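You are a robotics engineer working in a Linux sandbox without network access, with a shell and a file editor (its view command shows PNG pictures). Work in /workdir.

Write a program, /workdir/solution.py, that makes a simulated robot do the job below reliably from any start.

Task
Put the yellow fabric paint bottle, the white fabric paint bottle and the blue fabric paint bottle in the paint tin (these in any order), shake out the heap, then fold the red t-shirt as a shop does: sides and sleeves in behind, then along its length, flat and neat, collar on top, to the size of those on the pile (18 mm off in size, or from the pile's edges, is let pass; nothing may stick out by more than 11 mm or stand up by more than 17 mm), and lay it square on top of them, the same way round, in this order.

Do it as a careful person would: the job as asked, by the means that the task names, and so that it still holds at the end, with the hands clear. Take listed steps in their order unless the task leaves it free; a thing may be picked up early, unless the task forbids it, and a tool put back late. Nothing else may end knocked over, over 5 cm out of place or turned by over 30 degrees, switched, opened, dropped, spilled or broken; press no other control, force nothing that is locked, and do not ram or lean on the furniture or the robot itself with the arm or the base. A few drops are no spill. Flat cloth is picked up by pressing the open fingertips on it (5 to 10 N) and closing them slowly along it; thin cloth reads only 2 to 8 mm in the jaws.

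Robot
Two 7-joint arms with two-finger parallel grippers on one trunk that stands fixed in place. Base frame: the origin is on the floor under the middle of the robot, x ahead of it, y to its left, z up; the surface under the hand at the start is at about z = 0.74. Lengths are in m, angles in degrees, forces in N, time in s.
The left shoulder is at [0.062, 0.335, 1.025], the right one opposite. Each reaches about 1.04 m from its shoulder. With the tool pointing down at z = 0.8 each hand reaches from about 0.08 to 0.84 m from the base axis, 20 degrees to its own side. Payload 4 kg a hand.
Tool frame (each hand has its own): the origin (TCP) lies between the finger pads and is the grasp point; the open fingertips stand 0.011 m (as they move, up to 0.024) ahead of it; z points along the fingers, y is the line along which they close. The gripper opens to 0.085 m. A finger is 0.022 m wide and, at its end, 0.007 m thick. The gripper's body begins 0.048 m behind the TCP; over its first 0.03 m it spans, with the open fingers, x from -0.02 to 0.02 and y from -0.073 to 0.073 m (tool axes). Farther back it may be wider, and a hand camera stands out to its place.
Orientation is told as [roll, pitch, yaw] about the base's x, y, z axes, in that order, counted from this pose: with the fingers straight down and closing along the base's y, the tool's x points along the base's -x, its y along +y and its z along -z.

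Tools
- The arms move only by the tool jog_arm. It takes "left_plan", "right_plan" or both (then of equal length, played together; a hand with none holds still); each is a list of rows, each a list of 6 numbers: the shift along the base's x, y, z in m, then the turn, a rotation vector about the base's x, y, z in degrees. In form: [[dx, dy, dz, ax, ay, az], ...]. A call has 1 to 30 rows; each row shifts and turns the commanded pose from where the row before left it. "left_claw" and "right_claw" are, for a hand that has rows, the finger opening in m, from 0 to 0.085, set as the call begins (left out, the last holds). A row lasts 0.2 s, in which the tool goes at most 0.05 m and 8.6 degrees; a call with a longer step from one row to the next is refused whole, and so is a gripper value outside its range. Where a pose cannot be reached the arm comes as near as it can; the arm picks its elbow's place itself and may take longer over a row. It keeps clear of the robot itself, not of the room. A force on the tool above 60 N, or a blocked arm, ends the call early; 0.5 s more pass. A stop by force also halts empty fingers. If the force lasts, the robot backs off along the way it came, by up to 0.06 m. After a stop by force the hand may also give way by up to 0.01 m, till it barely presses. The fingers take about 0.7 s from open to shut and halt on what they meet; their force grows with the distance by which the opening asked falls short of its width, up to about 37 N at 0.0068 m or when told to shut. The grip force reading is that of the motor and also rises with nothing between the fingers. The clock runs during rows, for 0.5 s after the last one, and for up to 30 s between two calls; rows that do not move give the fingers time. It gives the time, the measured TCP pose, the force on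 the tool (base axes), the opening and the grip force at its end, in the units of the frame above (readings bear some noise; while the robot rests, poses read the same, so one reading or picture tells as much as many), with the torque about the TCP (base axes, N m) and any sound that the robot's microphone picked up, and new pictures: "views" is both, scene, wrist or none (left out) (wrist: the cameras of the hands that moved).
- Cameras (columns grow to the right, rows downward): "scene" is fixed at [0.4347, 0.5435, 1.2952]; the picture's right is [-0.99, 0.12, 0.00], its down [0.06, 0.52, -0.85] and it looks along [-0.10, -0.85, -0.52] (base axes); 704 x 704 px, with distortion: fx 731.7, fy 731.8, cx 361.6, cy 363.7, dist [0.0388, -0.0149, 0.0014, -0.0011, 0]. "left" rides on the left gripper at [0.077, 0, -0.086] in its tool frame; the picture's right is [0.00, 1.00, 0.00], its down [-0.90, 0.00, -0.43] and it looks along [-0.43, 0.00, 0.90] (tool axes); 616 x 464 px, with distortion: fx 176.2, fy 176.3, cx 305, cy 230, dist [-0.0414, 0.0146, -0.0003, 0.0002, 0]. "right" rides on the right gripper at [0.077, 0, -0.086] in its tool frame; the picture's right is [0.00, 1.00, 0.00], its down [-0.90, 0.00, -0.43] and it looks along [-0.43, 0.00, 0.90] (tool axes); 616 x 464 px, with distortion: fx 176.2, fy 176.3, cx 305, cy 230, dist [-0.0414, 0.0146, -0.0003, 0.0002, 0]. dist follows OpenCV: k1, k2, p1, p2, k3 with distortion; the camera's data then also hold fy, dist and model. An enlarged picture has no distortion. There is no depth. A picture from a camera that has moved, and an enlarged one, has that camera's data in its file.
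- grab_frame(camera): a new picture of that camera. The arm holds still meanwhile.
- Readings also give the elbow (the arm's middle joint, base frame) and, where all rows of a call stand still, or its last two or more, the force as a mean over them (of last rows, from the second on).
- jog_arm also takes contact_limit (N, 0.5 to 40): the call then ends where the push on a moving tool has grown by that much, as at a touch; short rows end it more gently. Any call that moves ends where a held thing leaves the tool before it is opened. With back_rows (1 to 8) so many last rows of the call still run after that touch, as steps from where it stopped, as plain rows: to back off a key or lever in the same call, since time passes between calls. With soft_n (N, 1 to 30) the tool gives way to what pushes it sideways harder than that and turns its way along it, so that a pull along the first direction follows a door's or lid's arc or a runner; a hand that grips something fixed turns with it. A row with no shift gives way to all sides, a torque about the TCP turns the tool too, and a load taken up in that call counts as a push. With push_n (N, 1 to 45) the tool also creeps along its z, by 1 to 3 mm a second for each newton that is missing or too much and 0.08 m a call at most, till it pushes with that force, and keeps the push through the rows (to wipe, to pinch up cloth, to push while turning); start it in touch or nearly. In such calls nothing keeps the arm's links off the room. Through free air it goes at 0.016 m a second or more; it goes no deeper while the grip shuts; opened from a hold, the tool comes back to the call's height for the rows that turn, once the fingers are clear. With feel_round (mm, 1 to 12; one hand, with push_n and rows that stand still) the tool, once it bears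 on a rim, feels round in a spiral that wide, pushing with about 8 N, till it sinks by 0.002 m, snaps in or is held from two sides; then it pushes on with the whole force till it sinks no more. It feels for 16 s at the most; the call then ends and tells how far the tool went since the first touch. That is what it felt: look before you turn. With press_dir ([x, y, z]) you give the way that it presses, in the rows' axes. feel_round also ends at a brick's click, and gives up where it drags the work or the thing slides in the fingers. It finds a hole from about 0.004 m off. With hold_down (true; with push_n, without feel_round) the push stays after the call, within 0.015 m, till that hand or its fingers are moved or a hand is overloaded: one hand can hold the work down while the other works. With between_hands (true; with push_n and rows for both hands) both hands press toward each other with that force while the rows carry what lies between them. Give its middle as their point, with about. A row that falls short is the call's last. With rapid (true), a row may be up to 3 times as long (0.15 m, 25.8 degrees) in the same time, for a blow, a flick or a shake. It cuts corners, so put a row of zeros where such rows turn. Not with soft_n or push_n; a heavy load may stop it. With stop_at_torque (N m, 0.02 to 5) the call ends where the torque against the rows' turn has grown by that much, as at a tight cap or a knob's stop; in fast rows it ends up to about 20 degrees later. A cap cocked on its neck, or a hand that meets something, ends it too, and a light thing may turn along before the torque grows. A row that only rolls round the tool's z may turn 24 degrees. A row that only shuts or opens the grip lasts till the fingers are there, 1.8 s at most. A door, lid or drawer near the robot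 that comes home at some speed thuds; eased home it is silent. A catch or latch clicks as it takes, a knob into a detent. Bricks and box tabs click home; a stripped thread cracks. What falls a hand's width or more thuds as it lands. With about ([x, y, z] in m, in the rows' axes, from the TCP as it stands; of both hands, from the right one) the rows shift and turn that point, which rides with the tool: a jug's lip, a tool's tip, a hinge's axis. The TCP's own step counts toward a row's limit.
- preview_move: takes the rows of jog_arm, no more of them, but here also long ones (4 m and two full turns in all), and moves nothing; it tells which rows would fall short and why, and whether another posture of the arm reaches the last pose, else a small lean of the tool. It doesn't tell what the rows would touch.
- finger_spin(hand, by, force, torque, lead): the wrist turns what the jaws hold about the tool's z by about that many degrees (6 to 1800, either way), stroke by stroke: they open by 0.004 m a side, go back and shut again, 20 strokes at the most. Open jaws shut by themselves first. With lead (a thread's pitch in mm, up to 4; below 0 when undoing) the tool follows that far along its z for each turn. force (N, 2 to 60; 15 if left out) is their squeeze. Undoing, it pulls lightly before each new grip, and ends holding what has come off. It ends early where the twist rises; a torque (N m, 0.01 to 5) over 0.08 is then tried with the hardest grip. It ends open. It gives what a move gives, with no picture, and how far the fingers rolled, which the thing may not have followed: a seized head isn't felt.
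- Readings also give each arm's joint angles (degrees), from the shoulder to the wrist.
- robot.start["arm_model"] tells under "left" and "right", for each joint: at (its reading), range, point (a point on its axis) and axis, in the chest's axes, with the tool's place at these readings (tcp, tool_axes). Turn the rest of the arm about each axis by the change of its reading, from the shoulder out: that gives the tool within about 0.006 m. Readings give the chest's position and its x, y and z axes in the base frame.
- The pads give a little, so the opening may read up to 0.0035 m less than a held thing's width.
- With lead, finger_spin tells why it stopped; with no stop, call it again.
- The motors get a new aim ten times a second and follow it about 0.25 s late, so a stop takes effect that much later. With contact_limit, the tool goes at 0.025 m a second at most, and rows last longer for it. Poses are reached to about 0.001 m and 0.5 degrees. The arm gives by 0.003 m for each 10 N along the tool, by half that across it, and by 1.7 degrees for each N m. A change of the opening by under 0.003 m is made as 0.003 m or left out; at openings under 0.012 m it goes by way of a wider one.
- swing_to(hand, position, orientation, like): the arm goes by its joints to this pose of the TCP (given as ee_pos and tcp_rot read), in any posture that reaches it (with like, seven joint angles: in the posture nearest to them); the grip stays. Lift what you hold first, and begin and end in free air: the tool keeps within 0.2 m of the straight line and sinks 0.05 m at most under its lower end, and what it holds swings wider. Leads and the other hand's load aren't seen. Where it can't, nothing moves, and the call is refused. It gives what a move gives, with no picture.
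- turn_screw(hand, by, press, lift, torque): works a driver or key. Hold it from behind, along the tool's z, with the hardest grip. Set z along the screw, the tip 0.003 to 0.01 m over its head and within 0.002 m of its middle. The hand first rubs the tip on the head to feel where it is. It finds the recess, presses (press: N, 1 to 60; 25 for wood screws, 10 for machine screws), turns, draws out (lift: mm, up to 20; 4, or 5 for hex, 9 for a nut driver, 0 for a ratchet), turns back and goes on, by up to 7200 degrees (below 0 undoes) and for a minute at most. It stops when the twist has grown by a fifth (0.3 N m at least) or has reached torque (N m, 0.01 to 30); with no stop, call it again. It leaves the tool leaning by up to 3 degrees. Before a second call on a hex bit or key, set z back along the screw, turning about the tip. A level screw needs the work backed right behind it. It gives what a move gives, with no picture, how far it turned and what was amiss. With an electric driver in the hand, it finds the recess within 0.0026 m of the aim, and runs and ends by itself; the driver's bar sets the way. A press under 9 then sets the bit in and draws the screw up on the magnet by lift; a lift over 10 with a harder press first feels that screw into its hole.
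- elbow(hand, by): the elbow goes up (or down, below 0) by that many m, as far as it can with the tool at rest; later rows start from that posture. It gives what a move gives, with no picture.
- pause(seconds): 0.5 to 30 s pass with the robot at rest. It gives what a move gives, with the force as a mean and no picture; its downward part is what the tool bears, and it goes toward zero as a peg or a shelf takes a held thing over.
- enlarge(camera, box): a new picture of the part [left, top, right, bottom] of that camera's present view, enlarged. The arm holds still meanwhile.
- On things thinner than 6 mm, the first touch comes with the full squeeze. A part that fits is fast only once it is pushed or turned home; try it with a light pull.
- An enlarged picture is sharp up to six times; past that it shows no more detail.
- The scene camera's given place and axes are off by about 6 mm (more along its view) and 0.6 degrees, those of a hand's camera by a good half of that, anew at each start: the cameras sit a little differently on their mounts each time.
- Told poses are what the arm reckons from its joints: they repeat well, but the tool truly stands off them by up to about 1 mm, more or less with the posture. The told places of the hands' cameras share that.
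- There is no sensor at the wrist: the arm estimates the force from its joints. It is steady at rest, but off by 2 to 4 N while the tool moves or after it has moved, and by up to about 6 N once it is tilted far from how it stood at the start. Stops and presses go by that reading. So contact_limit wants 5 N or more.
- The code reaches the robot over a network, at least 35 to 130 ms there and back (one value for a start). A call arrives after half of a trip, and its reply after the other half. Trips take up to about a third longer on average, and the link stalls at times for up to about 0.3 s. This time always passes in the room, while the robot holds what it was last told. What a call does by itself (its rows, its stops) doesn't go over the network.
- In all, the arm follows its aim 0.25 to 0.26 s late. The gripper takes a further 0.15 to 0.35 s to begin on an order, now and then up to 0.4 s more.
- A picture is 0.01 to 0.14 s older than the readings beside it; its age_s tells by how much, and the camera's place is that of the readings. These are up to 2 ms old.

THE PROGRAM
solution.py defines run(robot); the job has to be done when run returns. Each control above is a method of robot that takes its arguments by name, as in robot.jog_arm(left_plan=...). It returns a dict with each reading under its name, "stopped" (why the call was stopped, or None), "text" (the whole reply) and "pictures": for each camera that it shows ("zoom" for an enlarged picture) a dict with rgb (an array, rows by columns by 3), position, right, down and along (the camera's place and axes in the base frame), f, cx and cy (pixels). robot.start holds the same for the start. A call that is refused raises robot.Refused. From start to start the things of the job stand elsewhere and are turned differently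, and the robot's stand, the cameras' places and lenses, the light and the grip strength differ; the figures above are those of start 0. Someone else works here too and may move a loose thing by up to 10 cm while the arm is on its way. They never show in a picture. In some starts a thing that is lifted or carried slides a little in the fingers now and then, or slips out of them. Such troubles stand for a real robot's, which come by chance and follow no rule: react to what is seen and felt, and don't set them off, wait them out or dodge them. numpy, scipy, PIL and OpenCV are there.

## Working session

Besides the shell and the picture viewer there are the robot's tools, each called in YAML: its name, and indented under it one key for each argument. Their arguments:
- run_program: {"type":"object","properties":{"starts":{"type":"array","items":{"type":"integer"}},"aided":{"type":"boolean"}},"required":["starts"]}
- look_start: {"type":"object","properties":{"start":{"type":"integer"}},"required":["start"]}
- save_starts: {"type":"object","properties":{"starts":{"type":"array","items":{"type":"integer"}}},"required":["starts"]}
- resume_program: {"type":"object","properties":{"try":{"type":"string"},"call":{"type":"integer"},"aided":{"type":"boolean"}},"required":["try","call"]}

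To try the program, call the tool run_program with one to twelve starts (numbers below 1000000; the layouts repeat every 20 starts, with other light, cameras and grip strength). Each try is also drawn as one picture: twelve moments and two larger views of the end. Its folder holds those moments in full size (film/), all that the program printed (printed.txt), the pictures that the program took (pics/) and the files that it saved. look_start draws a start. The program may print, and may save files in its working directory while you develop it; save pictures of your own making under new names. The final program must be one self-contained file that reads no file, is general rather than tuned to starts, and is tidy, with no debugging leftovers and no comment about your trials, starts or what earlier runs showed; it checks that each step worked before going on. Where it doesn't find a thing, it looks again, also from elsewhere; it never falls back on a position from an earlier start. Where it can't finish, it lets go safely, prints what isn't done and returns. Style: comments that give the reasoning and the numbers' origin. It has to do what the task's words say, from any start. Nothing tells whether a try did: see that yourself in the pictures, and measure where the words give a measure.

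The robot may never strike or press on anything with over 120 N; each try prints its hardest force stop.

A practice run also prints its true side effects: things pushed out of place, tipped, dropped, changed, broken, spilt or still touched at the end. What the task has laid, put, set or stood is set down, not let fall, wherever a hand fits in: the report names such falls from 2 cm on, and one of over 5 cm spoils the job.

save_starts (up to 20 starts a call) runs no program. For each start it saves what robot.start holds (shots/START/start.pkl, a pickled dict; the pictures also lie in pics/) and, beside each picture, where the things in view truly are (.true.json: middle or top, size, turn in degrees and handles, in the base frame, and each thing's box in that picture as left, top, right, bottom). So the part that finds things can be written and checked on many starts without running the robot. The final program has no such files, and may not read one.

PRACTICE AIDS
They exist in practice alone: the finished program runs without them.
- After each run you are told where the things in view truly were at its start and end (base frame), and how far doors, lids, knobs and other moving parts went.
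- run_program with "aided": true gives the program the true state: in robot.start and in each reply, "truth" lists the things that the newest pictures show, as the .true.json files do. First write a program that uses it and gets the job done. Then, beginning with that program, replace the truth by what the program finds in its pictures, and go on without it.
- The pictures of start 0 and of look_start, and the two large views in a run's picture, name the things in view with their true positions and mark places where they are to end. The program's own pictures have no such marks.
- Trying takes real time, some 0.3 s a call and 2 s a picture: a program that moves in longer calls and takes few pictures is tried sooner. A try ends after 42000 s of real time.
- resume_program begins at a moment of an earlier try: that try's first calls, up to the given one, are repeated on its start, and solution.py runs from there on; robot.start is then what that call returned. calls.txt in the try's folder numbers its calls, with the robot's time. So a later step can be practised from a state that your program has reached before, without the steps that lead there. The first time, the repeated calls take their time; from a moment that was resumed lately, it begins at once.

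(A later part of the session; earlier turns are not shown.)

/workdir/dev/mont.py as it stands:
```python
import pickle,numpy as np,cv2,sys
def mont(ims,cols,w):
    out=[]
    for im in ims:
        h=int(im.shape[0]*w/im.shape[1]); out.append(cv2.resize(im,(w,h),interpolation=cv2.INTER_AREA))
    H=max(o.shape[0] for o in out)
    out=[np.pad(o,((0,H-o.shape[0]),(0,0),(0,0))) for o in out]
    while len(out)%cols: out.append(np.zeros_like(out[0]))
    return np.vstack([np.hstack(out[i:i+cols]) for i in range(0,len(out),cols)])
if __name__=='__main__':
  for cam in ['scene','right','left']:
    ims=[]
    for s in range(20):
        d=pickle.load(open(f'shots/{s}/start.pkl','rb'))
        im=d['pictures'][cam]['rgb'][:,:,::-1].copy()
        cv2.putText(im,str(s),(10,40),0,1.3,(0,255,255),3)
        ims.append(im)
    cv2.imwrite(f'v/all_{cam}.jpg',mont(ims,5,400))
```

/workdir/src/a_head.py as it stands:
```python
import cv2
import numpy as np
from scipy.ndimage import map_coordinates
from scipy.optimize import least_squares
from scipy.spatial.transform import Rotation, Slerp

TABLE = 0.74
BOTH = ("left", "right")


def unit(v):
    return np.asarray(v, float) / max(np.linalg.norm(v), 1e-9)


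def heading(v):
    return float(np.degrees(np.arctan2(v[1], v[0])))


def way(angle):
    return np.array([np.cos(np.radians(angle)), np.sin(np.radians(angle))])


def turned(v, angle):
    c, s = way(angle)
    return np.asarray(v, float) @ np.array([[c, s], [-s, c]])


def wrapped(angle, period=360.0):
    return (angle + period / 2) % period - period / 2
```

```bash
cd /workdir; cat dev/crop.py dev/m.py dev/fit.py dev/ds.py; ls runs/011_start15 runs/011_start15/pics | head -150 | tr '\n' ' '; grep -v "^[0-9]* \(jog_a\|enlarge\|grab\)" runs/011_start15/log.txt | cut -c1-260 | tail -70
```

```text
"""crop.py out cols width file:x,y,half ... : rectified crops about a table point"""
import sys; sys.path.insert(0,'/workdir/dev')
from cam import *; from mont import mont
ims=[]; W=int(sys.argv[3])
for a in sys.argv[4:]:
    f,b=a.split(':'); x,y,h,*z=map(float,b.split(','))
    im=topview(load(f),z[0] if z else 0.745,(x-h,x+h),(y-h,y+h),2*h/W); cv2.putText(im,f.split('/')[1][2:]+'/'+f.split('/')[-1][:-4],(30,35),0,0.6,(0,255,255),2); ims.append(im)
cv2.imwrite(sys.argv[1],mont(ims,int(sys.argv[2]),W),[1,88])
import sys,cv2,numpy as np,os
sys.path.insert(0,os.path.dirname(__file__))
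from mont import mont
out,cols,w=sys.argv[1],int(sys.argv[2]),int(sys.argv[3])
ims=[]
for f in sys.argv[4:]:
    im=cv2.imread(f); cv2.putText(im,'/'.join(f.split('/')[-3:]).replace('pics/','').replace('.png',''),(5,20),0,0.6,(0,255,255),2); ims.append(im)
cv2.imwrite(out,mont(ims,cols,w),[1,88])
"""fit.py out cols pics... : draw the fitted pattern"""
import sys,time; sys.path.insert(0,'/workdir/dev')
from cam import load; from mont import mont
exec(''.join(open('/workdir/src/'+f).read() for f in('a_head.py','b_view.py','c_shape.py')))
ims=[]
for f in sys.argv[3:]:
    p=load(f); t=time.time(); v=top_view(p,0.745); s=Shirt(v).match(); L=s.lie
    print(f[5:].replace('pics/','')[:-9],'area %.3f fit %.2f'%(s.mask.sum()*CELL**2,s.fits.mean()),'%.1fs'%(time.time()-t),L.hem.round(3),round(L.axis,1),*[n+' %.1f/%.1f'%(s.shows(q),s.shows(q*[1,-1])) for n,q in(('hem',HEM),('cuff',CUFF),('sh',SHOULDER),('neck',NECK))])
    im=cv2.resize(v[:,:,::-1],None,fx=2,fy=2,interpolation=cv2.INTER_CUBIC)
    px=lambda q:tuple(int(x) for x in((q-ORIGIN)/CELL*2+0.5)[::-1])
    for q,ok in list(zip(EDGE,s.fits))[::2]: cv2.circle(im,px(L.place(q)),2,(0,255,255) if ok else (255,100,0),-1)
    im=np.ascontiguousarray(im[::-1,::-1][110:-50,170:-280]); cv2.putText(im,f[5:].replace('pics/','')[:-4]+' %.2f'%s.fits.mean(),(5,28),0,1,(0,255,255),2); ims.append(im)
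cv2.imwrite(sys.argv[1],mont(ims,int(sys.argv[2]),min(830,1600//int(sys.argv[2]))),[1,88])
"""dataset of survey pictures with the true corners"""
import glob,json,re,ast,pickle,sys
def items(pat):
    out=[]
    for d in sorted(glob.glob('/workdir/runs/'+pat)):
        try: L=open(d+'/log.txt').read().split('\n')
        except: continue
        Z=sorted(glob.glob(d+'/pics/*_zoom.json')); k=0; sh=None; op=''
        for i,l in enumerate(L):
            if l.startswith('      shirt'): sh=l
            if l.startswith('OP'): op=l[:8]
            if re.match(r'\d+ enlarge',l):
                s=L[i+1] if L[i+1].startswith('      shirt') else sh
                if k<len(Z):
                    j=json.load(open(Z[k]))
                    m=re.match(r'\s+shirt (\[\[.*\]\]) (\[.*?\]) (\S+) (\S+)',s or '')
                    if m and 'right' in l and j['f']<350 and j['position'][2]>1.2:
                        out.append(dict(f=Z[k][:-4]+'png',corners=ast.literal_eval(m[1]),neck=ast.literal_eval(m[2]),open=float(m[3]),top=float(m[4]),op=op,next=L[i+1+(s is L[i+1])][:12]))
                k+=1
    return out
if __name__=='__main__':
    for t in items(sys.argv[1]): print(t['f'][14:],t['open'],t['top'],t['op'],'|',t['next'])
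runs/011_start15: calls.txt film film.png log.txt pics printed.txt solution.py  runs/011_start15/pics: 000_left.json 000_left.png 000_right.json 000_right.png 000_scene.json 000_scene.png 006_zoom.json 006_zoom.png 009_zoom.json 009_zoom.png 011_zoom.json 011_zoom.png 013_zoom.json 013_zoom.png 016_zoom.json 016_zoom.png 018_zoom.json 018_zoom.png 040_zoom.json 040_zoom.png 051_zoom.json 051_zoom.png 052_right.json 052_right.png 055_right.json 055_right.png 061_zoom.json 061_zoom.png 063_right.json 063_right.png 065_right.json 065_right.png 068_right.json 068_right.png 074_zoom.json 074_zoom.png 075_left.json 075_left.png 077_left.json 077_left.png 081_scene.json 081_scene.png 083_left.json 083_left.png 083_right.json 083_right.png 088_zoom.json 088_zoom.png 089_left.json 089_left.png 089_right.json 089_right.png 092_left.json 092_left.png 092_right.json 092_right.png 096_scene.json 096_scene.png 098_left.json 098_left.png 098_right.json 098_right.png 101_zoom.json 101_zoom.png 103_left.json 103_left.png 103_right.json 103_right.png 105_left.json 105_left.png 105_right.json 105_right.png 109_scene.json 109_scene.png 111_left.json 111_left.png 111_right.json 111_right.png 114_zoom.json 114_zoom.png 115_left.json 115_left.png 115_right.json 115_right.png 118_left.json 118_left.png 118_right.json 118_right.png 121_scene.json 121_scene.png 123_left.json 123_left.png 123_right.json 123_right.png 127_zoom.json 127_zoom.png 128_zoom.json 128_zoom.png 129_right.json 129_right.png 131_right.json 131_right.png 133_right.json 133_right.png 137_zoom.json 137_zoom.png 138_right.json 138_right.png 140_right.json 140_right.png 142_right.json 142_right.png 146_zoom.json 146_zoom.png 147_left.json 147_left.png 147_right.json 147_right.png 149_left.json 149_left.png 149_right.json 149_right.png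 151_left.json 151_left.png 151_right.json 151_right.png 155_zoom.json 155_zoom.png 156_left.json 156_left.png 156_right.json 156_right.png 158_left.json 158_left.png 158_right.json 158_right.png 161_left.json 161_left.png 161_right.json 161_right.png       shirt [[0.324, -0.545, 0.747], [0.239, -0.236, 0.742], [0.569, -0.112, 0.741], [0.636, -0.463, 0.741]] [0.715, -0.257, 0.742] 0.89 0.771 
      shirt [[0.324, -0.545, 0.747], [0.239, -0.236, 0.742], [0.569, -0.112, 0.741], [0.636, -0.463, 0.74]] [0.715, -0.257, 0.742] 0.89 0.771 
      shirt [[0.322, -0.547, 0.746], [0.241, -0.235, 0.742], [0.569, -0.112, 0.741], [0.64, -0.477, 0.74]] [0.714, -0.264, 0.742] 0.89 0.772 
      shirt [[0.338, -0.624, 0.744], [0.333, -0.296, 0.742], [0.673, -0.216, 0.741], [0.664, -0.643, 0.741]] [0.779, -0.448, 0.742] 0.91 0.778 
      shirt [[0.338, -0.624, 0.744], [0.333, -0.296, 0.742], [0.673, -0.216, 0.741], [0.663, -0.643, 0.741]] [0.779, -0.447, 0.742] 0.91 0.778 
      shirt [[0.338, -0.624, 0.744], [0.333, -0.296, 0.742], [0.673, -0.216, 0.741], [0.662, -0.644, 0.741]] [0.779, -0.447, 0.742] 0.92 0.778 
ROLLED area 0.168 fit 0.72 [ 0.33  -0.451] -0.2 hem 0.8/1.0 cuff 0.7/0.0 sh 0.6/0.6 neck 0.8/0.8
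      shirt [[0.338, -0.624, 0.744], [0.333, -0.296, 0.742], [0.677, -0.213, 0.741], [0.662, -0.644, 0.741]] [0.779, -0.447, 0.742] 0.92 0.778 
      shirt [[0.338, -0.624, 0.744], [0.333, -0.296, 0.742], [0.678, -0.212, 0.74], [0.662, -0.644, 0.741]] [0.779, -0.447, 0.742] 0.92 0.778 
      shirt [[0.339, -0.624, 0.744], [0.332, -0.296, 0.742], [0.679, -0.207, 0.74], [0.662, -0.644, 0.741]] [0.782, -0.441, 0.742] 0.92 0.777 
      shirt [[0.409, -0.569, 0.745], [0.3, -0.292, 0.742], [0.56, -0.062, 0.748], [0.757, -0.506, 0.749]] [0.74, -0.224, 0.742] 0.89 0.77 
      shirt [[0.409, -0.569, 0.745], [0.3, -0.292, 0.742], [0.558, -0.055, 0.75], [0.757, -0.506, 0.749]] [0.74, -0.224, 0.742] 0.89 0.767 
      shirt [[0.409, -0.569, 0.745], [0.3, -0.292, 0.742], [0.557, -0.052, 0.752], [0.757, -0.506, 0.749]] [0.74, -0.224, 0.742] 0.89 0.768 
ROLLED area 0.162 fit 0.60 [ 0.332 -0.415] 25.1 hem 0.0/1.0 cuff 0.5/0.8 sh 0.2/1.0 neck 1.0/1.0
spots [ 0.02333991 -0.15808677] [ 0.33       -0.24397743]
      shirt [[0.407, -0.57, 0.745], [0.3, -0.292, 0.742], [0.557, -0.052, 0.752], [0.76, -0.508, 0.744]] [0.74, -0.224, 0.742] 0.89 0.768 
      shirt [[0.412, -0.575, 0.745], [0.3, -0.292, 0.742], [0.557, -0.053, 0.752], [0.76, -0.508, 0.741]] [0.74, -0.224, 0.742] 0.89 0.768 
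      shirt [[0.422, -0.577, 0.745], [0.297, -0.29, 0.742], [0.554, -0.059, 0.753], [0.753, -0.497, 0.741]] [0.743, -0.236, 0.742] 0.89 0.767 
      shirt [[0.385, -0.499, 0.754], [0.297, -0.29, 0.742], [0.554, -0.059, 0.753], [0.637, -0.264, 0.759]] [0.741, -0.24, 0.742] 0.65 0.771 
      shirt [[0.381, -0.503, 0.745], [0.297, -0.29, 0.742], [0.554, -0.059, 0.753], [0.631, -0.261, 0.768]] [0.741, -0.24, 0.742] 0.66 0.768 
      shirt [[0.382, -0.503, 0.749], [0.296, -0.29, 0.742], [0.554, -0.059, 0.753], [0.624, -0.25, 0.766]] [0.741, -0.24, 0.742] 0.66 0.775 
      shirt [[0.382, -0.503, 0.749], [0.296, -0.29, 0.742], [0.554, -0.059, 0.753], [0.624, -0.25, 0.766]] [0.741, -0.24, 0.742] 0.66 0.776 
SIDE area 0.119 fit 0.29 [ 0.319 -0.402] 20.9 hem 0.0/0.0 cuff 0.4/0.0 sh 1.0/0.0 neck 1.0/1.0 edges [[0.127, 0.134, 0.15, 0.252, 0.21], [-0.114, -0.099, -0.099, -0.096, -0.096]]
spots [0.04494192 0.10508979] [0.33       0.24074859]
      shirt [[0.382, -0.503, 0.749], [0.292, -0.294, 0.742], [0.555, -0.055, 0.753], [0.624, -0.25, 0.766]] [0.741, -0.24, 0.742] 0.66 0.776 
      shirt [[0.382, -0.503, 0.749], [0.292, -0.295, 0.742], [0.555, -0.055, 0.753], [0.624, -0.25, 0.766]] [0.741, -0.24, 0.742] 0.66 0.776 
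      shirt [[0.381, -0.502, 0.748], [0.288, -0.282, 0.749], [0.558, -0.055, 0.75], [0.621, -0.248, 0.766]] [0.736, -0.236, 0.742] 0.67 0.775 
      shirt [[0.372, -0.486, 0.744], [0.274, -0.249, 0.753], [0.637, -0.268, 0.761], [0.631, -0.263, 0.747]] [0.738, -0.239, 0.742] 0.56 0.776 
      shirt [[0.373, -0.486, 0.744], [0.269, -0.238, 0.745], [0.632, -0.262, 0.764], [0.627, -0.253, 0.746]] [0.737, -0.235, 0.742] 0.58 0.776 
      shirt [[0.373, -0.486, 0.745], [0.266, -0.236, 0.742], [0.629, -0.27, 0.772], [0.623, -0.248, 0.754]] [0.737, -0.235, 0.742] 0.58 0.776 
SIDE area 0.105 fit 0.26 [ 0.322 -0.404] 21.1 hem 0.6/0.0 cuff 0.0/0.0 sh 0.2/0.0 neck 0.8/0.8 edges [[0.177, 0.169, 0.138, 0.13, 0.123], [-0.092, -0.085, -0.087, -0.086, -0.087]]
STRIP [ 0.30453838 -0.35954164] 16.543649256688127 [[0.131, 0.131, 0.107, 0.109, 0.107], [-0.137, -0.122, -0.118, -0.109, -0.103]]
neck 0.47055056574978893 hem 0.0026557113960395816 {'left': array([0.42969056, 0.08511118]), 'right': array([ 0.43625658, -0.08104189])}
      shirt [[0.373, -0.486, 0.745], [0.266, -0.236, 0.742], [0.628, -0.27, 0.772], [0.623, -0.248, 0.754]] [0.737, -0.235, 0.742] 0.58 0.776 
      shirt [[0.401, -0.485, 0.746], [0.284, -0.231, 0.743], [0.653, -0.265, 0.773], [0.649, -0.242, 0.754]] [0.753, -0.226, 0.748] 0.57 0.776 
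      shirt [[0.407, -0.483, 0.746], [0.283, -0.233, 0.743], [0.397, -0.317, 0.791], [0.394, -0.38, 0.78]] [0.452, -0.311, 0.902] 0.33 0.926 
      shirt [[0.397, -0.485, 0.744], [0.274, -0.241, 0.744], [0.379, -0.305, 0.745], [0.394, -0.387, 0.744]] [0.354, -0.341, 0.785] 0.31 0.805 
      shirt [[0.401, -0.485, 0.742], [0.274, -0.241, 0.745], [0.38, -0.305, 0.745], [0.394, -0.387, 0.744]] [0.368, -0.336, 0.788] 0.31 0.811 
      shirt [[0.403, -0.486, 0.742], [0.274, -0.241, 0.744], [0.379, -0.305, 0.745], [0.394, -0.387, 0.745]] [0.36, -0.335, 0.82] 0.32 0.846 
      shirt [[0.402, -0.486, 0.742], [0.274, -0.241, 0.744], [0.379, -0.305, 0.745], [0.394, -0.388, 0.744]] [0.303, -0.352, 0.742] 0.33 0.785 
145 swing t=294.6 real=5022   | r [0.477, -0.33, 1.174] F[0.7, -0.8, 0.6] w0.0853
reset [-38.8, 17.9, -57.1, 70.0, 16.3, 94.8, -14.4] [-0.3, 11.0, 0.0, 70.8, -0.1, 93.4, 0.3]
PACKET [ 0.41400509 -0.33074825] 18.82472801208496 [0.23529386 0.27487515]
156 swing t=320.4 real=5161   | r [0.478, -0.33, 1.174] F[1.6, -1.0, 0.0] w0.0853
reset [-33.4, 16.0, -48.1, 69.8, 13.3, 94.4, -11.4] [0.0, 10.9, 0.1, 71.0, 0.0, 93.0, 0.2]
pile [ 0.385 -0.87 ] 1.0 dock [ 0.71396906 -0.25037315] [0.389, -0.87, 0.747]
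      shirt [[0.402, -0.487, 0.742], [0.274, -0.241, 0.744], [0.379, -0.305, 0.745], [0.394, -0.388, 0.744]] [0.303, -0.352, 0.742] 0.33 0.782 
      shirt [[0.403, -0.487, 0.742], [0.274, -0.241, 0.744], [0.379, -0.305, 0.745], [0.394, -0.388, 0.744]] [0.303, -0.352, 0.742] 0.33 0.781 
      shirt [[0.416, -0.487, 0.742], [0.287, -0.233, 0.746], [0.391, -0.301, 0.746], [0.404, -0.386, 0.745]] [0.318, -0.351, 0.743] 0.31 0.779 
      shirt [[0.377, -0.791, 0.742], [0.435, -0.513, 0.745], [0.473, -0.638, 0.745], [0.437, -0.709, 0.745]] [0.386, -0.625, 0.742] 0.21 0.862 
      shirt [[0.37, -0.838, 0.742], [0.439, -0.566, 0.747], [0.475, -0.692, 0.745], [0.437, -0.761, 0.745]] [0.389, -0.676, 0.742] 0.22 0.852 
      shirt [[0.366, -0.847, 0.742], [0.448, -0.58, 0.747], [0.478, -0.707, 0.745], [0.435, -0.773, 0.745]] [0.392, -0.685, 0.742] 0.26 0.81 
      shirt [[0.366, -0.847, 0.742], [0.448, -0.58, 0.747], [0.478, -0.707, 0.745], [0.435, -0.773, 0.745]] [0.392, -0.685, 0.742] 0.26 0.811 
Traceback (most recent call last):
  File "solution.py", line 563, in run
    try: job(R)
         ~~~^^^
  File "solution.py", line 589, in job
    L=collar_over(A,R,sh); r=transfer(A,R,L,aside)
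                             ~~~~~~~~^^^^^^^^^^^^^
  File "solution.py", line 559, in transfer
    judge('LAID'); return dock,da,judge
    ~~~~~^^^^^^^^
  File "solution.py", line 557, in judge
    g=R.T['folded green t-shirt']; G=Lie(g['centre'][:2],wrapped(g['yaw']-90,180)); q=G.spot(sh.outline); R.say(tag,G.hem,G.axis,q.min(0),q.max(0),R.T['folded blue t-shirt']['centre'],R.T['shirt tray']['centre'])
                                                                                                                                 ~~~~~^^^
ValueError: zero-size array to reduction operation minimum which has no identity
```

```bash
cd /workdir; P=runs/011_start15/pics; python3 dev/crop.py v/a.jpg 3 520 $P/088_zoom.png:0.52,-0.35,0.36 $P/101_zoom.png:0.52,-0.35,0.36 $P/114_zoom.png:0.52,-0.35,0.36 $P/127_zoom.png:0.52,-0.35,0.36 $P/137_zoom.png:0.52,-0.35,0.36 $P/146_zoom.png:0.52,-0.35,0.36 $P/155_zoom.png:0.52,-0.35,0.36; ls $P | tail -52 | tr '\n' ' '; ls v | tail -5
```

```text
161_left.json 161_left.png 161_right.json 161_right.png 164_zoom.json 164_zoom.png 165_zoom.json 165_zoom.png 166_left.json 166_left.png 166_right.json 166_right.png 168_left.json 168_left.png 168_right.json 168_right.png 169_left.json 169_left.png 169_right.json 169_right.png 169_scene.json 169_scene.png 171_left.json 171_left.png 171_right.json 171_right.png 175_zoom.json 175_zoom.png 176_scene.json 176_scene.png 187_zoom.json 187_zoom.png 188_left.json 188_left.png 188_right.json 188_right.png 190_left.json 190_left.png 190_right.json 190_right.png 191_left.json 191_left.png 191_right.json 191_right.png 191_scene.json 191_scene.png 193_left.json 193_left.png 193_right.json 193_right.png 197_zoom.json 197_zoom.png all_left.jpg
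all_right.jpg
all_scene.jpg
b.jpg
c.jpg
```

```bash
cd /workdir; P=runs/011_start15/pics; python3 dev/crop.py v/a.jpg 3 520 $P/088_zoom.png:0.52,-0.35,0.36 $P/101_zoom.png:0.52,-0.35,0.36 $P/114_zoom.png:0.52,-0.35,0.36 $P/127_zoom.png:0.52,-0.35,0.36 $P/137_zoom.png:0.52,-0.35,0.36 $P/146_zoom.png:0.52,-0.35,0.36 $P/155_zoom.png:0.52,-0.35,0.36 $P/164_zoom.png:0.52,-0.35,0.36 $P/175_zoom.png:0.42,-0.35,0.2,0.755; ls -la v/a.jpg
```

```text
-rw-r--r-- 1 agent agent 416712 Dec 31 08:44 v/a.jpg
```

View /workdir/v/a.jpg

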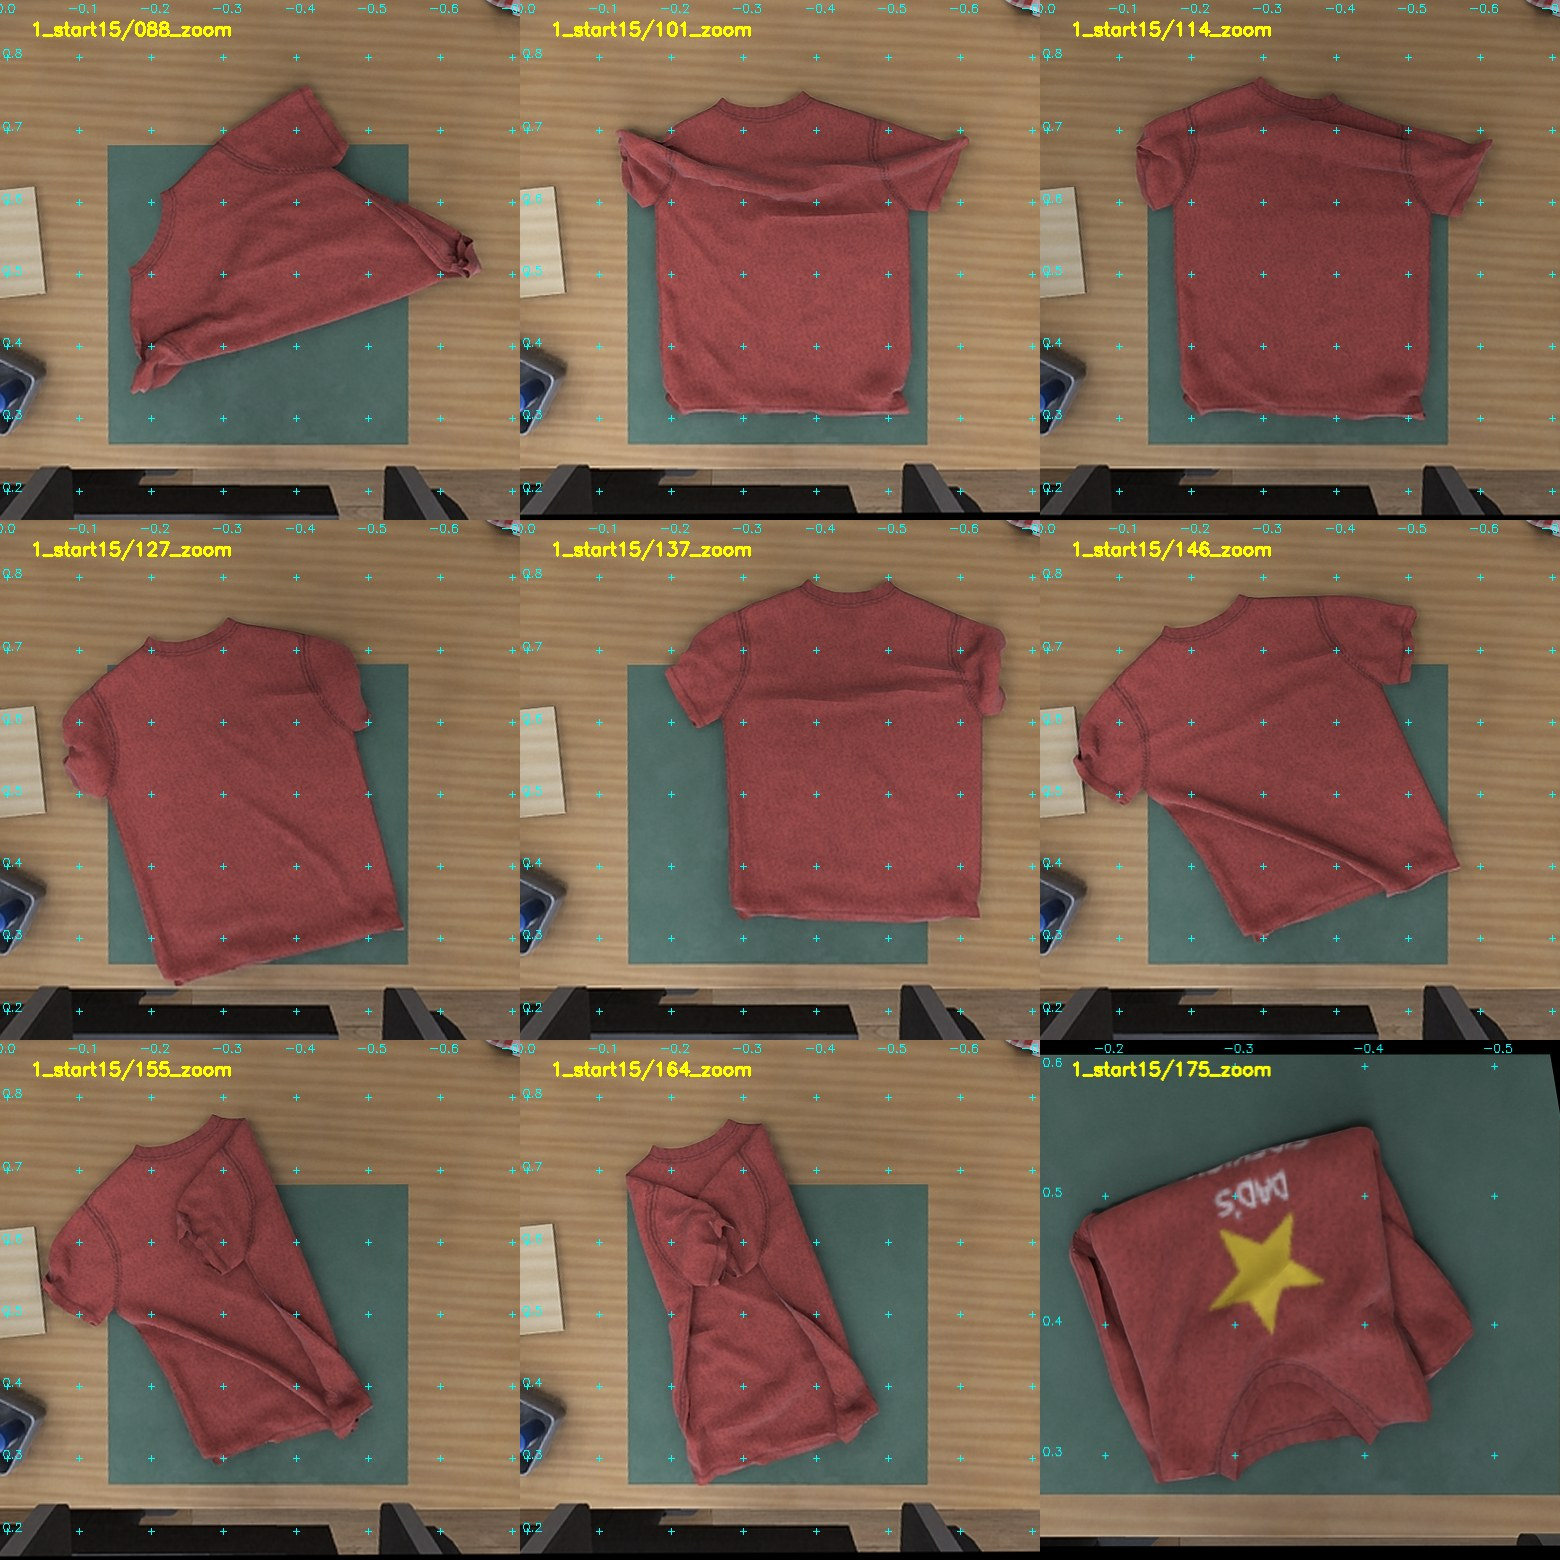

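```bash
cd /workdir; grep -E "^(OP|STATE|tail|SLIP)" runs/011_start15/log.txt | cut -c1-200; for s in 0 1 6 8 14; do echo == $s; grep -E "^(OP|STATE|tail|SLIP)" runs/011_start$s/log.txt | cut -c1-150; done; cat /tmp/e3.py; cat /tmp/t5.py | head -60
```

```text
STATE area 0.028 fit 0.13 [ 0.177 -0.167] -6.3 hem 0.0/0.0 cuff 0.0/0.5 sh 0.0/0.7 neck 0.0/0.0 False [0, 0]
OP heap [ 0.4820475  -0.35160441] [ 0.462 -0.234] 0.11930087996446456
tail [ 0.67  -0.198] [ 0.66636813 -0.22018681] 0.427657322486073
tail [ 0.602 -0.172] [ 0.59953744 -0.19239207] 0.4418348442960461
STATE area 0.105 fit 0.48 [ 0.377 -0.623] 66.6 hem 0.0/0.1 cuff 0.0/0.9 sh 0.9/1.0 neck 1.0/1.0 False [0, 0]
OP cuffs
STATE area 0.154 fit 0.45 [ 0.281 -0.37 ] 5.3 hem 0.1/0.0 cuff 0.0/0.0 sh 0.6/1.0 neck 1.0/1.0 False [0, 0]
OP cuffs
STATE area 0.163 fit 0.57 [ 0.31  -0.356] 1.7 hem 0.5/0.5 cuff 0.1/0.5 sh 0.7/0.0 neck 0.2/0.2 False [0, 0]
OP hem None
STATE area 0.164 fit 0.73 [ 0.278 -0.38 ] 15.4 hem 0.8/1.0 cuff 0.0/0.0 sh 0.8/1.0 neck 1.0/1.0 False [0, 0]
== 0
STATE area 0.029 fit 0.13 [ 0.177 -0.165] -7.3 hem 0.0/0.0 cuff 0.0/0.5 sh 0.0/0.7 neck 0.0/0.0 False [0, 0]
OP heap [ 0.47854581 -0.35461369] [ 0.46  -0.236] 0.12005479519846372
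tail [ 0.672 -0.216] [ 0.6646359  -0.23718462] 0.4102768602433814
tail [ 0.624 -0.2  ] [ 0.61818248 -0.21748175] 0.4209262962137969
STATE area 0.079 fit 0.26 [ 0.294 -0.223] -63.1 hem 0.8/0.0 cuff 0.8/0.0 sh 1.0/0.0 neck 0.5/0.5 False [0, 0]
OP heap [ 0.52096079 -0.38266348] [ 0.346 -0.178] 0.2692552985857313
tail [ 0.714 -0.348] [ 0.69849046 -0.36411989] 0.3124423812399216
tail [ 0.81  -0.254] [ 0.79316754 -0.2678534 ] 0.43828694439547156
STATE area 0.106 fit 0.37 [ 0.379 -0.629] 64.1 hem 0.0/0.0 cuff 0.1/0.9 sh 0.1/1.0 neck 0.9/0.9 True [784, 872]
OP heap [ 0.55047726 -0.38226596] [ 0.34  -0.198] 0.2797402773363938
tail [ 0.69  -0.236] [ 0.67901657 -0.25568508] 0.3980329716608598
tail [ 0.648 -0.138] [ 0.64288265 -0.15932143] 0.48090309536841597
STATE area 0.130 fit 0.54 [ 0.305 -0.302] -28.3 hem 0.2/0.0 cuff 1.0/0.1 sh 1.0/1.0 neck 1.0/1.0 True [60, 940]
== 1
STATE area 0.028 fit 0.13 [ 0.18  -0.159] -7.8 hem 0.0/0.0 cuff 0.0/0.5 sh 0.0/0.7 neck 0.0/0.0 False [0, 0]
OP heap [ 0.48009288 -0.35224087] [ 0.462 -0.234] 0.11961712654180459
tail [ 0.684 -0.204] [ 0.67774854 -0.22602339] 0.42509136355082283
tail [ 0.646 -0.176] [ 0.64210506 -0.19497276] 0.4458976558576302
STATE area 0.092 fit 0.32 [ 0.385 -0.642] 79.2 hem 0.0/0.0 cuff 0.0/1.0 sh 0.3/1.0 neck 1.0/1.0 False [0, 0]
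OP cuffs
STATE area 0.139 fit 0.30 [ 0.257 -0.256] -24.3 hem 0.0/0.0 cuff 1.0/0.0 sh 0.8/0.1 neck 0.9/0.9 False [0, 0]
OP heap [ 0.50352143 -0.35271783] [ 0.696 -0.566] 0.28729303083466784
tail [ 0.632 -0.152] [ 0.62697052 -0.17196372] 0.4639875524307731
STATE area 0.061 fit 0.18 [ 0.097 -0.482] 24.0 hem 0.0/0.0 cuff 0.0/0.2 sh 0.3/1.0 neck 0.1/0.1 False [0, 0]
OP heap [ 0.46348738 -0.38332363] [ 0.508 -0.67 ] 0.2901115534321732
tail [ 0.708 -0.152] [ 0.70063325 -0.17296042] 0.4810444268331435
STATE area 0.093 fit 0.38 [ 0.252 -0.301] -24.9 hem 0.1/0.0 cuff 1.0/0.0 sh 1.0/0.1 neck 0.5/0.5 False [0, 0]
OP heap [ 0.55048812 -0.37353879] [ 0.518 -0.678] 0.30618966088462407
tail [ 0.674 -0.114] [ 0.66342199 -0.13340153] 0.5084364807551779
STATE area 0.105 fit 0.48 [ 0.252 -0.304] -25.3 hem 0.0/0.0 cuff 1.0/0.0 sh 1.0/0.9 neck 1.0/1.0 False [0, 0]
== 6
STATE area 0.028 fit 0.13 [ 0.175 -0.17 ] -7.5 hem 0.0/0.0 cuff 0.0/0.5 sh 0.0/0.7 neck 0.0/0.0 False [0, 0]
OP heap [ 0.47601151 -0.35998737] [ 0.458 -0.242] 0.11935423408892618
tail [ 0.668 -0.21 ] [ 0.66002625 -0.23087139] 0.41639596517475813
tail [ 0.544 -0.172] [ 0.55540458 -0.19090585] 0.44034907972655707
STATE area 0.096 fit 0.26 [ 0.379 -0.647] 77.9 hem 0.0/0.2 cuff 0.0/0.9 sh 0.2/1.0 neck 0.6/0.6 False [0, 0]
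OP heap [ 0.53611957 -0.38844186] [ 0.35  -0.186] 0.27499672682565984
tail [ 0.598 -0.222] [ 0.58742535 -0.24233239] 0.3936381924649229
tail [ 0.644 -0.198] [ 0.63613115 -0.21668033] 0.4229328968045115
STATE area 0.092 fit 0.30 [ 0.586 -0.592] 137.1 hem 0.1/0.3 cuff 0.0/0.8 sh 0.0/0.9 neck 0.0/0.0 False [0, 0]
OP heap [ 0.51522803 -0.39293791] [ 0.492 -0.674] 0.2820202866042836
tail [ 0.58  -0.118] [ 0.57891497 -0.13587075] 0.4945540278164988
STATE area 0.089 fit 0.24 [ 0.308 -0.227] -67.2 hem 1.0/0.0 cuff 0.6/0.0 sh 1.0/0.0 neck 0.0/0.0 False [0, 0]
OP heap [ 0.52024691 -0.3947023 ] [ 0.512 -0.684] 0.28941522164340133
tail [ 0.584 -0.118] [ 0.58437676 -0.13641549] 0.4948814958604884
STATE area 0.089 fit 0.22 [ 0.375 -0.662] 86.8 hem 0.0/0.4 cuff 0.0/1.0 sh 0.0/1.0 neck 0.1/0.1 False [0, 0]
== 8
STATE area 0.029 fit 0.13 [ 0.183 -0.171] -7.3 hem 0.0/0.0 cuff 0.0/0.5 sh 0.0/0.7 neck 0.0/0.0 False [0, 0]
OP heap [ 0.48501648 -0.36041006] [ 0.466 -0.242] 0.11992734408281962
tail [ 0.658 -0.214] [ 0.65449322 -0.23580488] 0.4103109342471851
tail [ 0.612 -0.192] [ 0.60777544 -0.20978596] 0.4265583309610563
STATE area 0.078 fit 0.21 [ 0.258 -0.265] -57.3 hem 0.2/0.0 cuff 0.7/0.0 sh 1.0/0.0 neck 0.3/0.3 False [0, 0]
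OP heap [ 0.5089175  -0.38244716] [ 0.516 -0.65 ] 0.2676465671039578
tail [ 0.53  -0.152] [ 0.54442857 -0.16935429] 0.46117223010233643
STATE area 0.103 fit 0.40 [ 0.39  -0.634] 68.6 hem 0.0/0.1 cuff 0.0/0.9 sh 0.9/1.0 neck 1.0/1.0 False [0, 0]
OP cuffs
STATE area 0.141 fit 0.30 [ 0.922 -0.329] 168.1 hem 0.7/0.0 cuff 1.0/0.0 sh 1.0/0.0 neck 0.1/0.1 False [0, 0]
OP heap [ 0.67943748 -0.31009135] [ 0.806 -0.04 ] 0.2982740471442679
tail [ 0.648 -0.214] [ 0.64114793 -0.23589941] 0.40660320724092947
tail [ 0.648 -0.14 ] [ 0.65252547 -0.16189812] 0.47888490975207587
STATE area 0.118 fit 0.58 [ 0.377 -0.618] 54.0 hem 0.0/0.3 cuff 0.8/1.0 sh 1.0/1.0 neck 0.9/0.9 False [0, 0]
== 14
STATE area 0.028 fit 0.14 [ 0.322 -0.046] -86.2 hem 0.0/0.0 cuff 0.2/0.0 sh 0.6/0.0 neck 0.0/0.0 False [0, 0]
OP heap [ 0.48756971 -0.35420879] [ 0.466 -0.238] 0.1181936318120949
tail [ 0.676 -0.208] [ 0.67014365 -0.22962431] 0.4207542011793522
tail [ 0.518 -0.182] [ 0.53002073 -0.19935233] 0.43118544826326893
STATE area 0.097 fit 0.34 [ 0.387 -0.635] 74.6 hem 0.0/0.3 cuff 0.0/0.9 sh 0.5/1.0 neck 1.0/1.0 False [0, 0]
OP cuffs
STATE area 0.134 fit 0.32 [ 0.751 -0.413] 155.3 hem 0.8/0.0 cuff 1.0/0.0 sh 1.0/0.0 neck 0.2/0.2 False [0, 0]
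OP heap [ 0.51243587 -0.34728917] [ 0.694 -0.57 ] 0.28734238013814467
tail [ 0.594 -0.118] [ 0.58813913 -0.13785217] 0.4931055789734907
STATE area 0.082 fit 0.23 [ 0.406 -0.679] 91.8 hem 0.0/0.1 cuff 0.0/1.0 sh 0.0/1.0 neck 0.0/0.0 False [0, 0]
OP heap [ 0.49061813 -0.3789934 ] [ 0.53  -0.686] 0.3095221871601421
tail [ 0.678 -0.116] [ 0.66836712 -0.13656986] 0.5060974043574524
STATE area 0.072 fit 0.21 [ 0.239 -0.181] -55.3 hem 0.0/0.0 cuff 0.9/0.0 sh 1.0/0.0 neck 0.0/0.0 False [0, 0]
OP heap [ 0.50409995 -0.3842334 ] [ 0.538 -0.694] 0.3116160434249319
tail [ 0.636 -0.104] [ 0.63138265 -0.12590816] 0.5098885434556791
STATE area 0.070 fit 0.30 [ 0.38  -0.672] 86.9 hem 0.0/0.6 cuff 0.0/0.9 sh 0.0/1.0 neck 0.1/0.1 False [0, 0]
import sys,time,pickle; sys.path.insert(0,'/workdir/dev')
from mont import mont
exec(''.join(open('/workdir/src/'+f).read() for f in('a_head.py','b_view.py','c_shape.py')))
D=pickle.load(open('/tmp/D.pkl','rb'))
COVER=float(sys.argv[2])
ims=[]
for t in D:
    v=t['view']; s=Shirt(v); area=s.mask.sum()*CELL**2
    if area<0.065 or ('007_' in t['f'] and t['f'][23] in '134'): continue
    t0=time.time(); s.match(); L=s.lie
    im=np.ascontiguousarray(v[:,:,::-1]).copy()
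    px=lambda q:tuple(int(x) for x in((np.array(q[:2])-ORIGIN)/CELL+0.5)[::-1])
    for q,ok in list(zip(EDGE,s.fits))[::2]: cv2.circle(im,px(L.place(q)),1,(0,255,255) if ok else (255,100,0),-1)
    im=np.ascontiguousarray(im[::-1,::-1][55:-25,85:-140]); cv2.putText(im,t['f'][15:].replace('pics/','').replace('_start','_')[:-9]+' %.3f %.3f'%(area,s.stray(L)),(5,20),0,0.7,(0,255,255),2); ims.append(im)
print(time.time()-t0)
cv2.imwrite(sys.argv[1],mont(ims,8,230),[1,88])
import sys,os; sys.path[:0]=['/workdir','/workdir/dev']; os.chdir('/tmp')
from mock import *; import solution as so, cv2
from cam import load
def poly(P):
    m=np.zeros(so.GRID.shape[:2]+(3,),np.uint8); cv2.fillPoly(m,[np.round((np.array(P)-so.ORIGIN)[:,::-1]/so.CELL).astype(np.int32)],(150,50,50)); return m
tv=lambda f:so.top_view(load('/workdir/runs/'+f+'_zoom.png'),0.745)
for S in map(int,sys.argv[1:]):
    open('log.txt','w')
    m=Mock(1); th={}
    for f in('1/pics/000_right','0/pics/000_left'):
        for t in json.load(open(f'/workdir/shots/{f}.true.json'))['things']: th[t['name'],'centre' in t,t['centre'][0] if 'bottle' in t['name'] else 0]=t
    m.truth=m.start['truth']=list(th.values())
    L=so.WORK; cut=lambda lo,hi,L=L:poly(L.place(np.clip(so.PATTERN,lo,hi)))
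    v=so.VARIANTS[S]
    T=poly(L.place(so.PATTERN)); C=cut([0,-1],[0.36,1],so.Lie(L.place([0.22,-0.04]),15) if v.get('low') else so.Lie((0.35,-0.37),0)); heap=tv('007_start0/pics/038'); tail=tv('007_start0/pics/045'); D2=tv('007_start2/pics/056')
    half=cut([0,-.105],[1,1]); strip=cut([0,-.105],[1,.105]); pk=cut([0,-.105],[.24,.105])
    seq=[heap]*4+[tail,tail,D2,C,T,T]+([poly(so.Lie(L.hem,-5).place(so.PATTERN)),T] if v.get('roll') else [])+([half,strip] if v.get('two') else [T,half,half,strip])+[strip]+[pk]*6
    def view(*a):
        if len(seq)==5: th['folded green t-shirt',True,0].update(centre=[*L.place([0.434,0]),0.777],yaw=105)
        if len(seq)==3: th['folded green t-shirt',True,0].update(centre=[0.43,-0.7,0.777],yaw=-90)
        return seq.pop(0)
    old=so.top_view; so.top_view=view; print('start',S); so.run(m,S); so.top_view=old
    os.system("grep -v '^[0-9]* [a-z]' log.txt | cut -c1-200")
```

```bash
cd /workdir; python3 /tmp/e3.py v/a.jpg 12 && ls -la v/a.jpg
```

```text
0.43645286560058594
-rw-r--r-- 1 agent agent 533805 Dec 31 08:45 v/a.jpg
```

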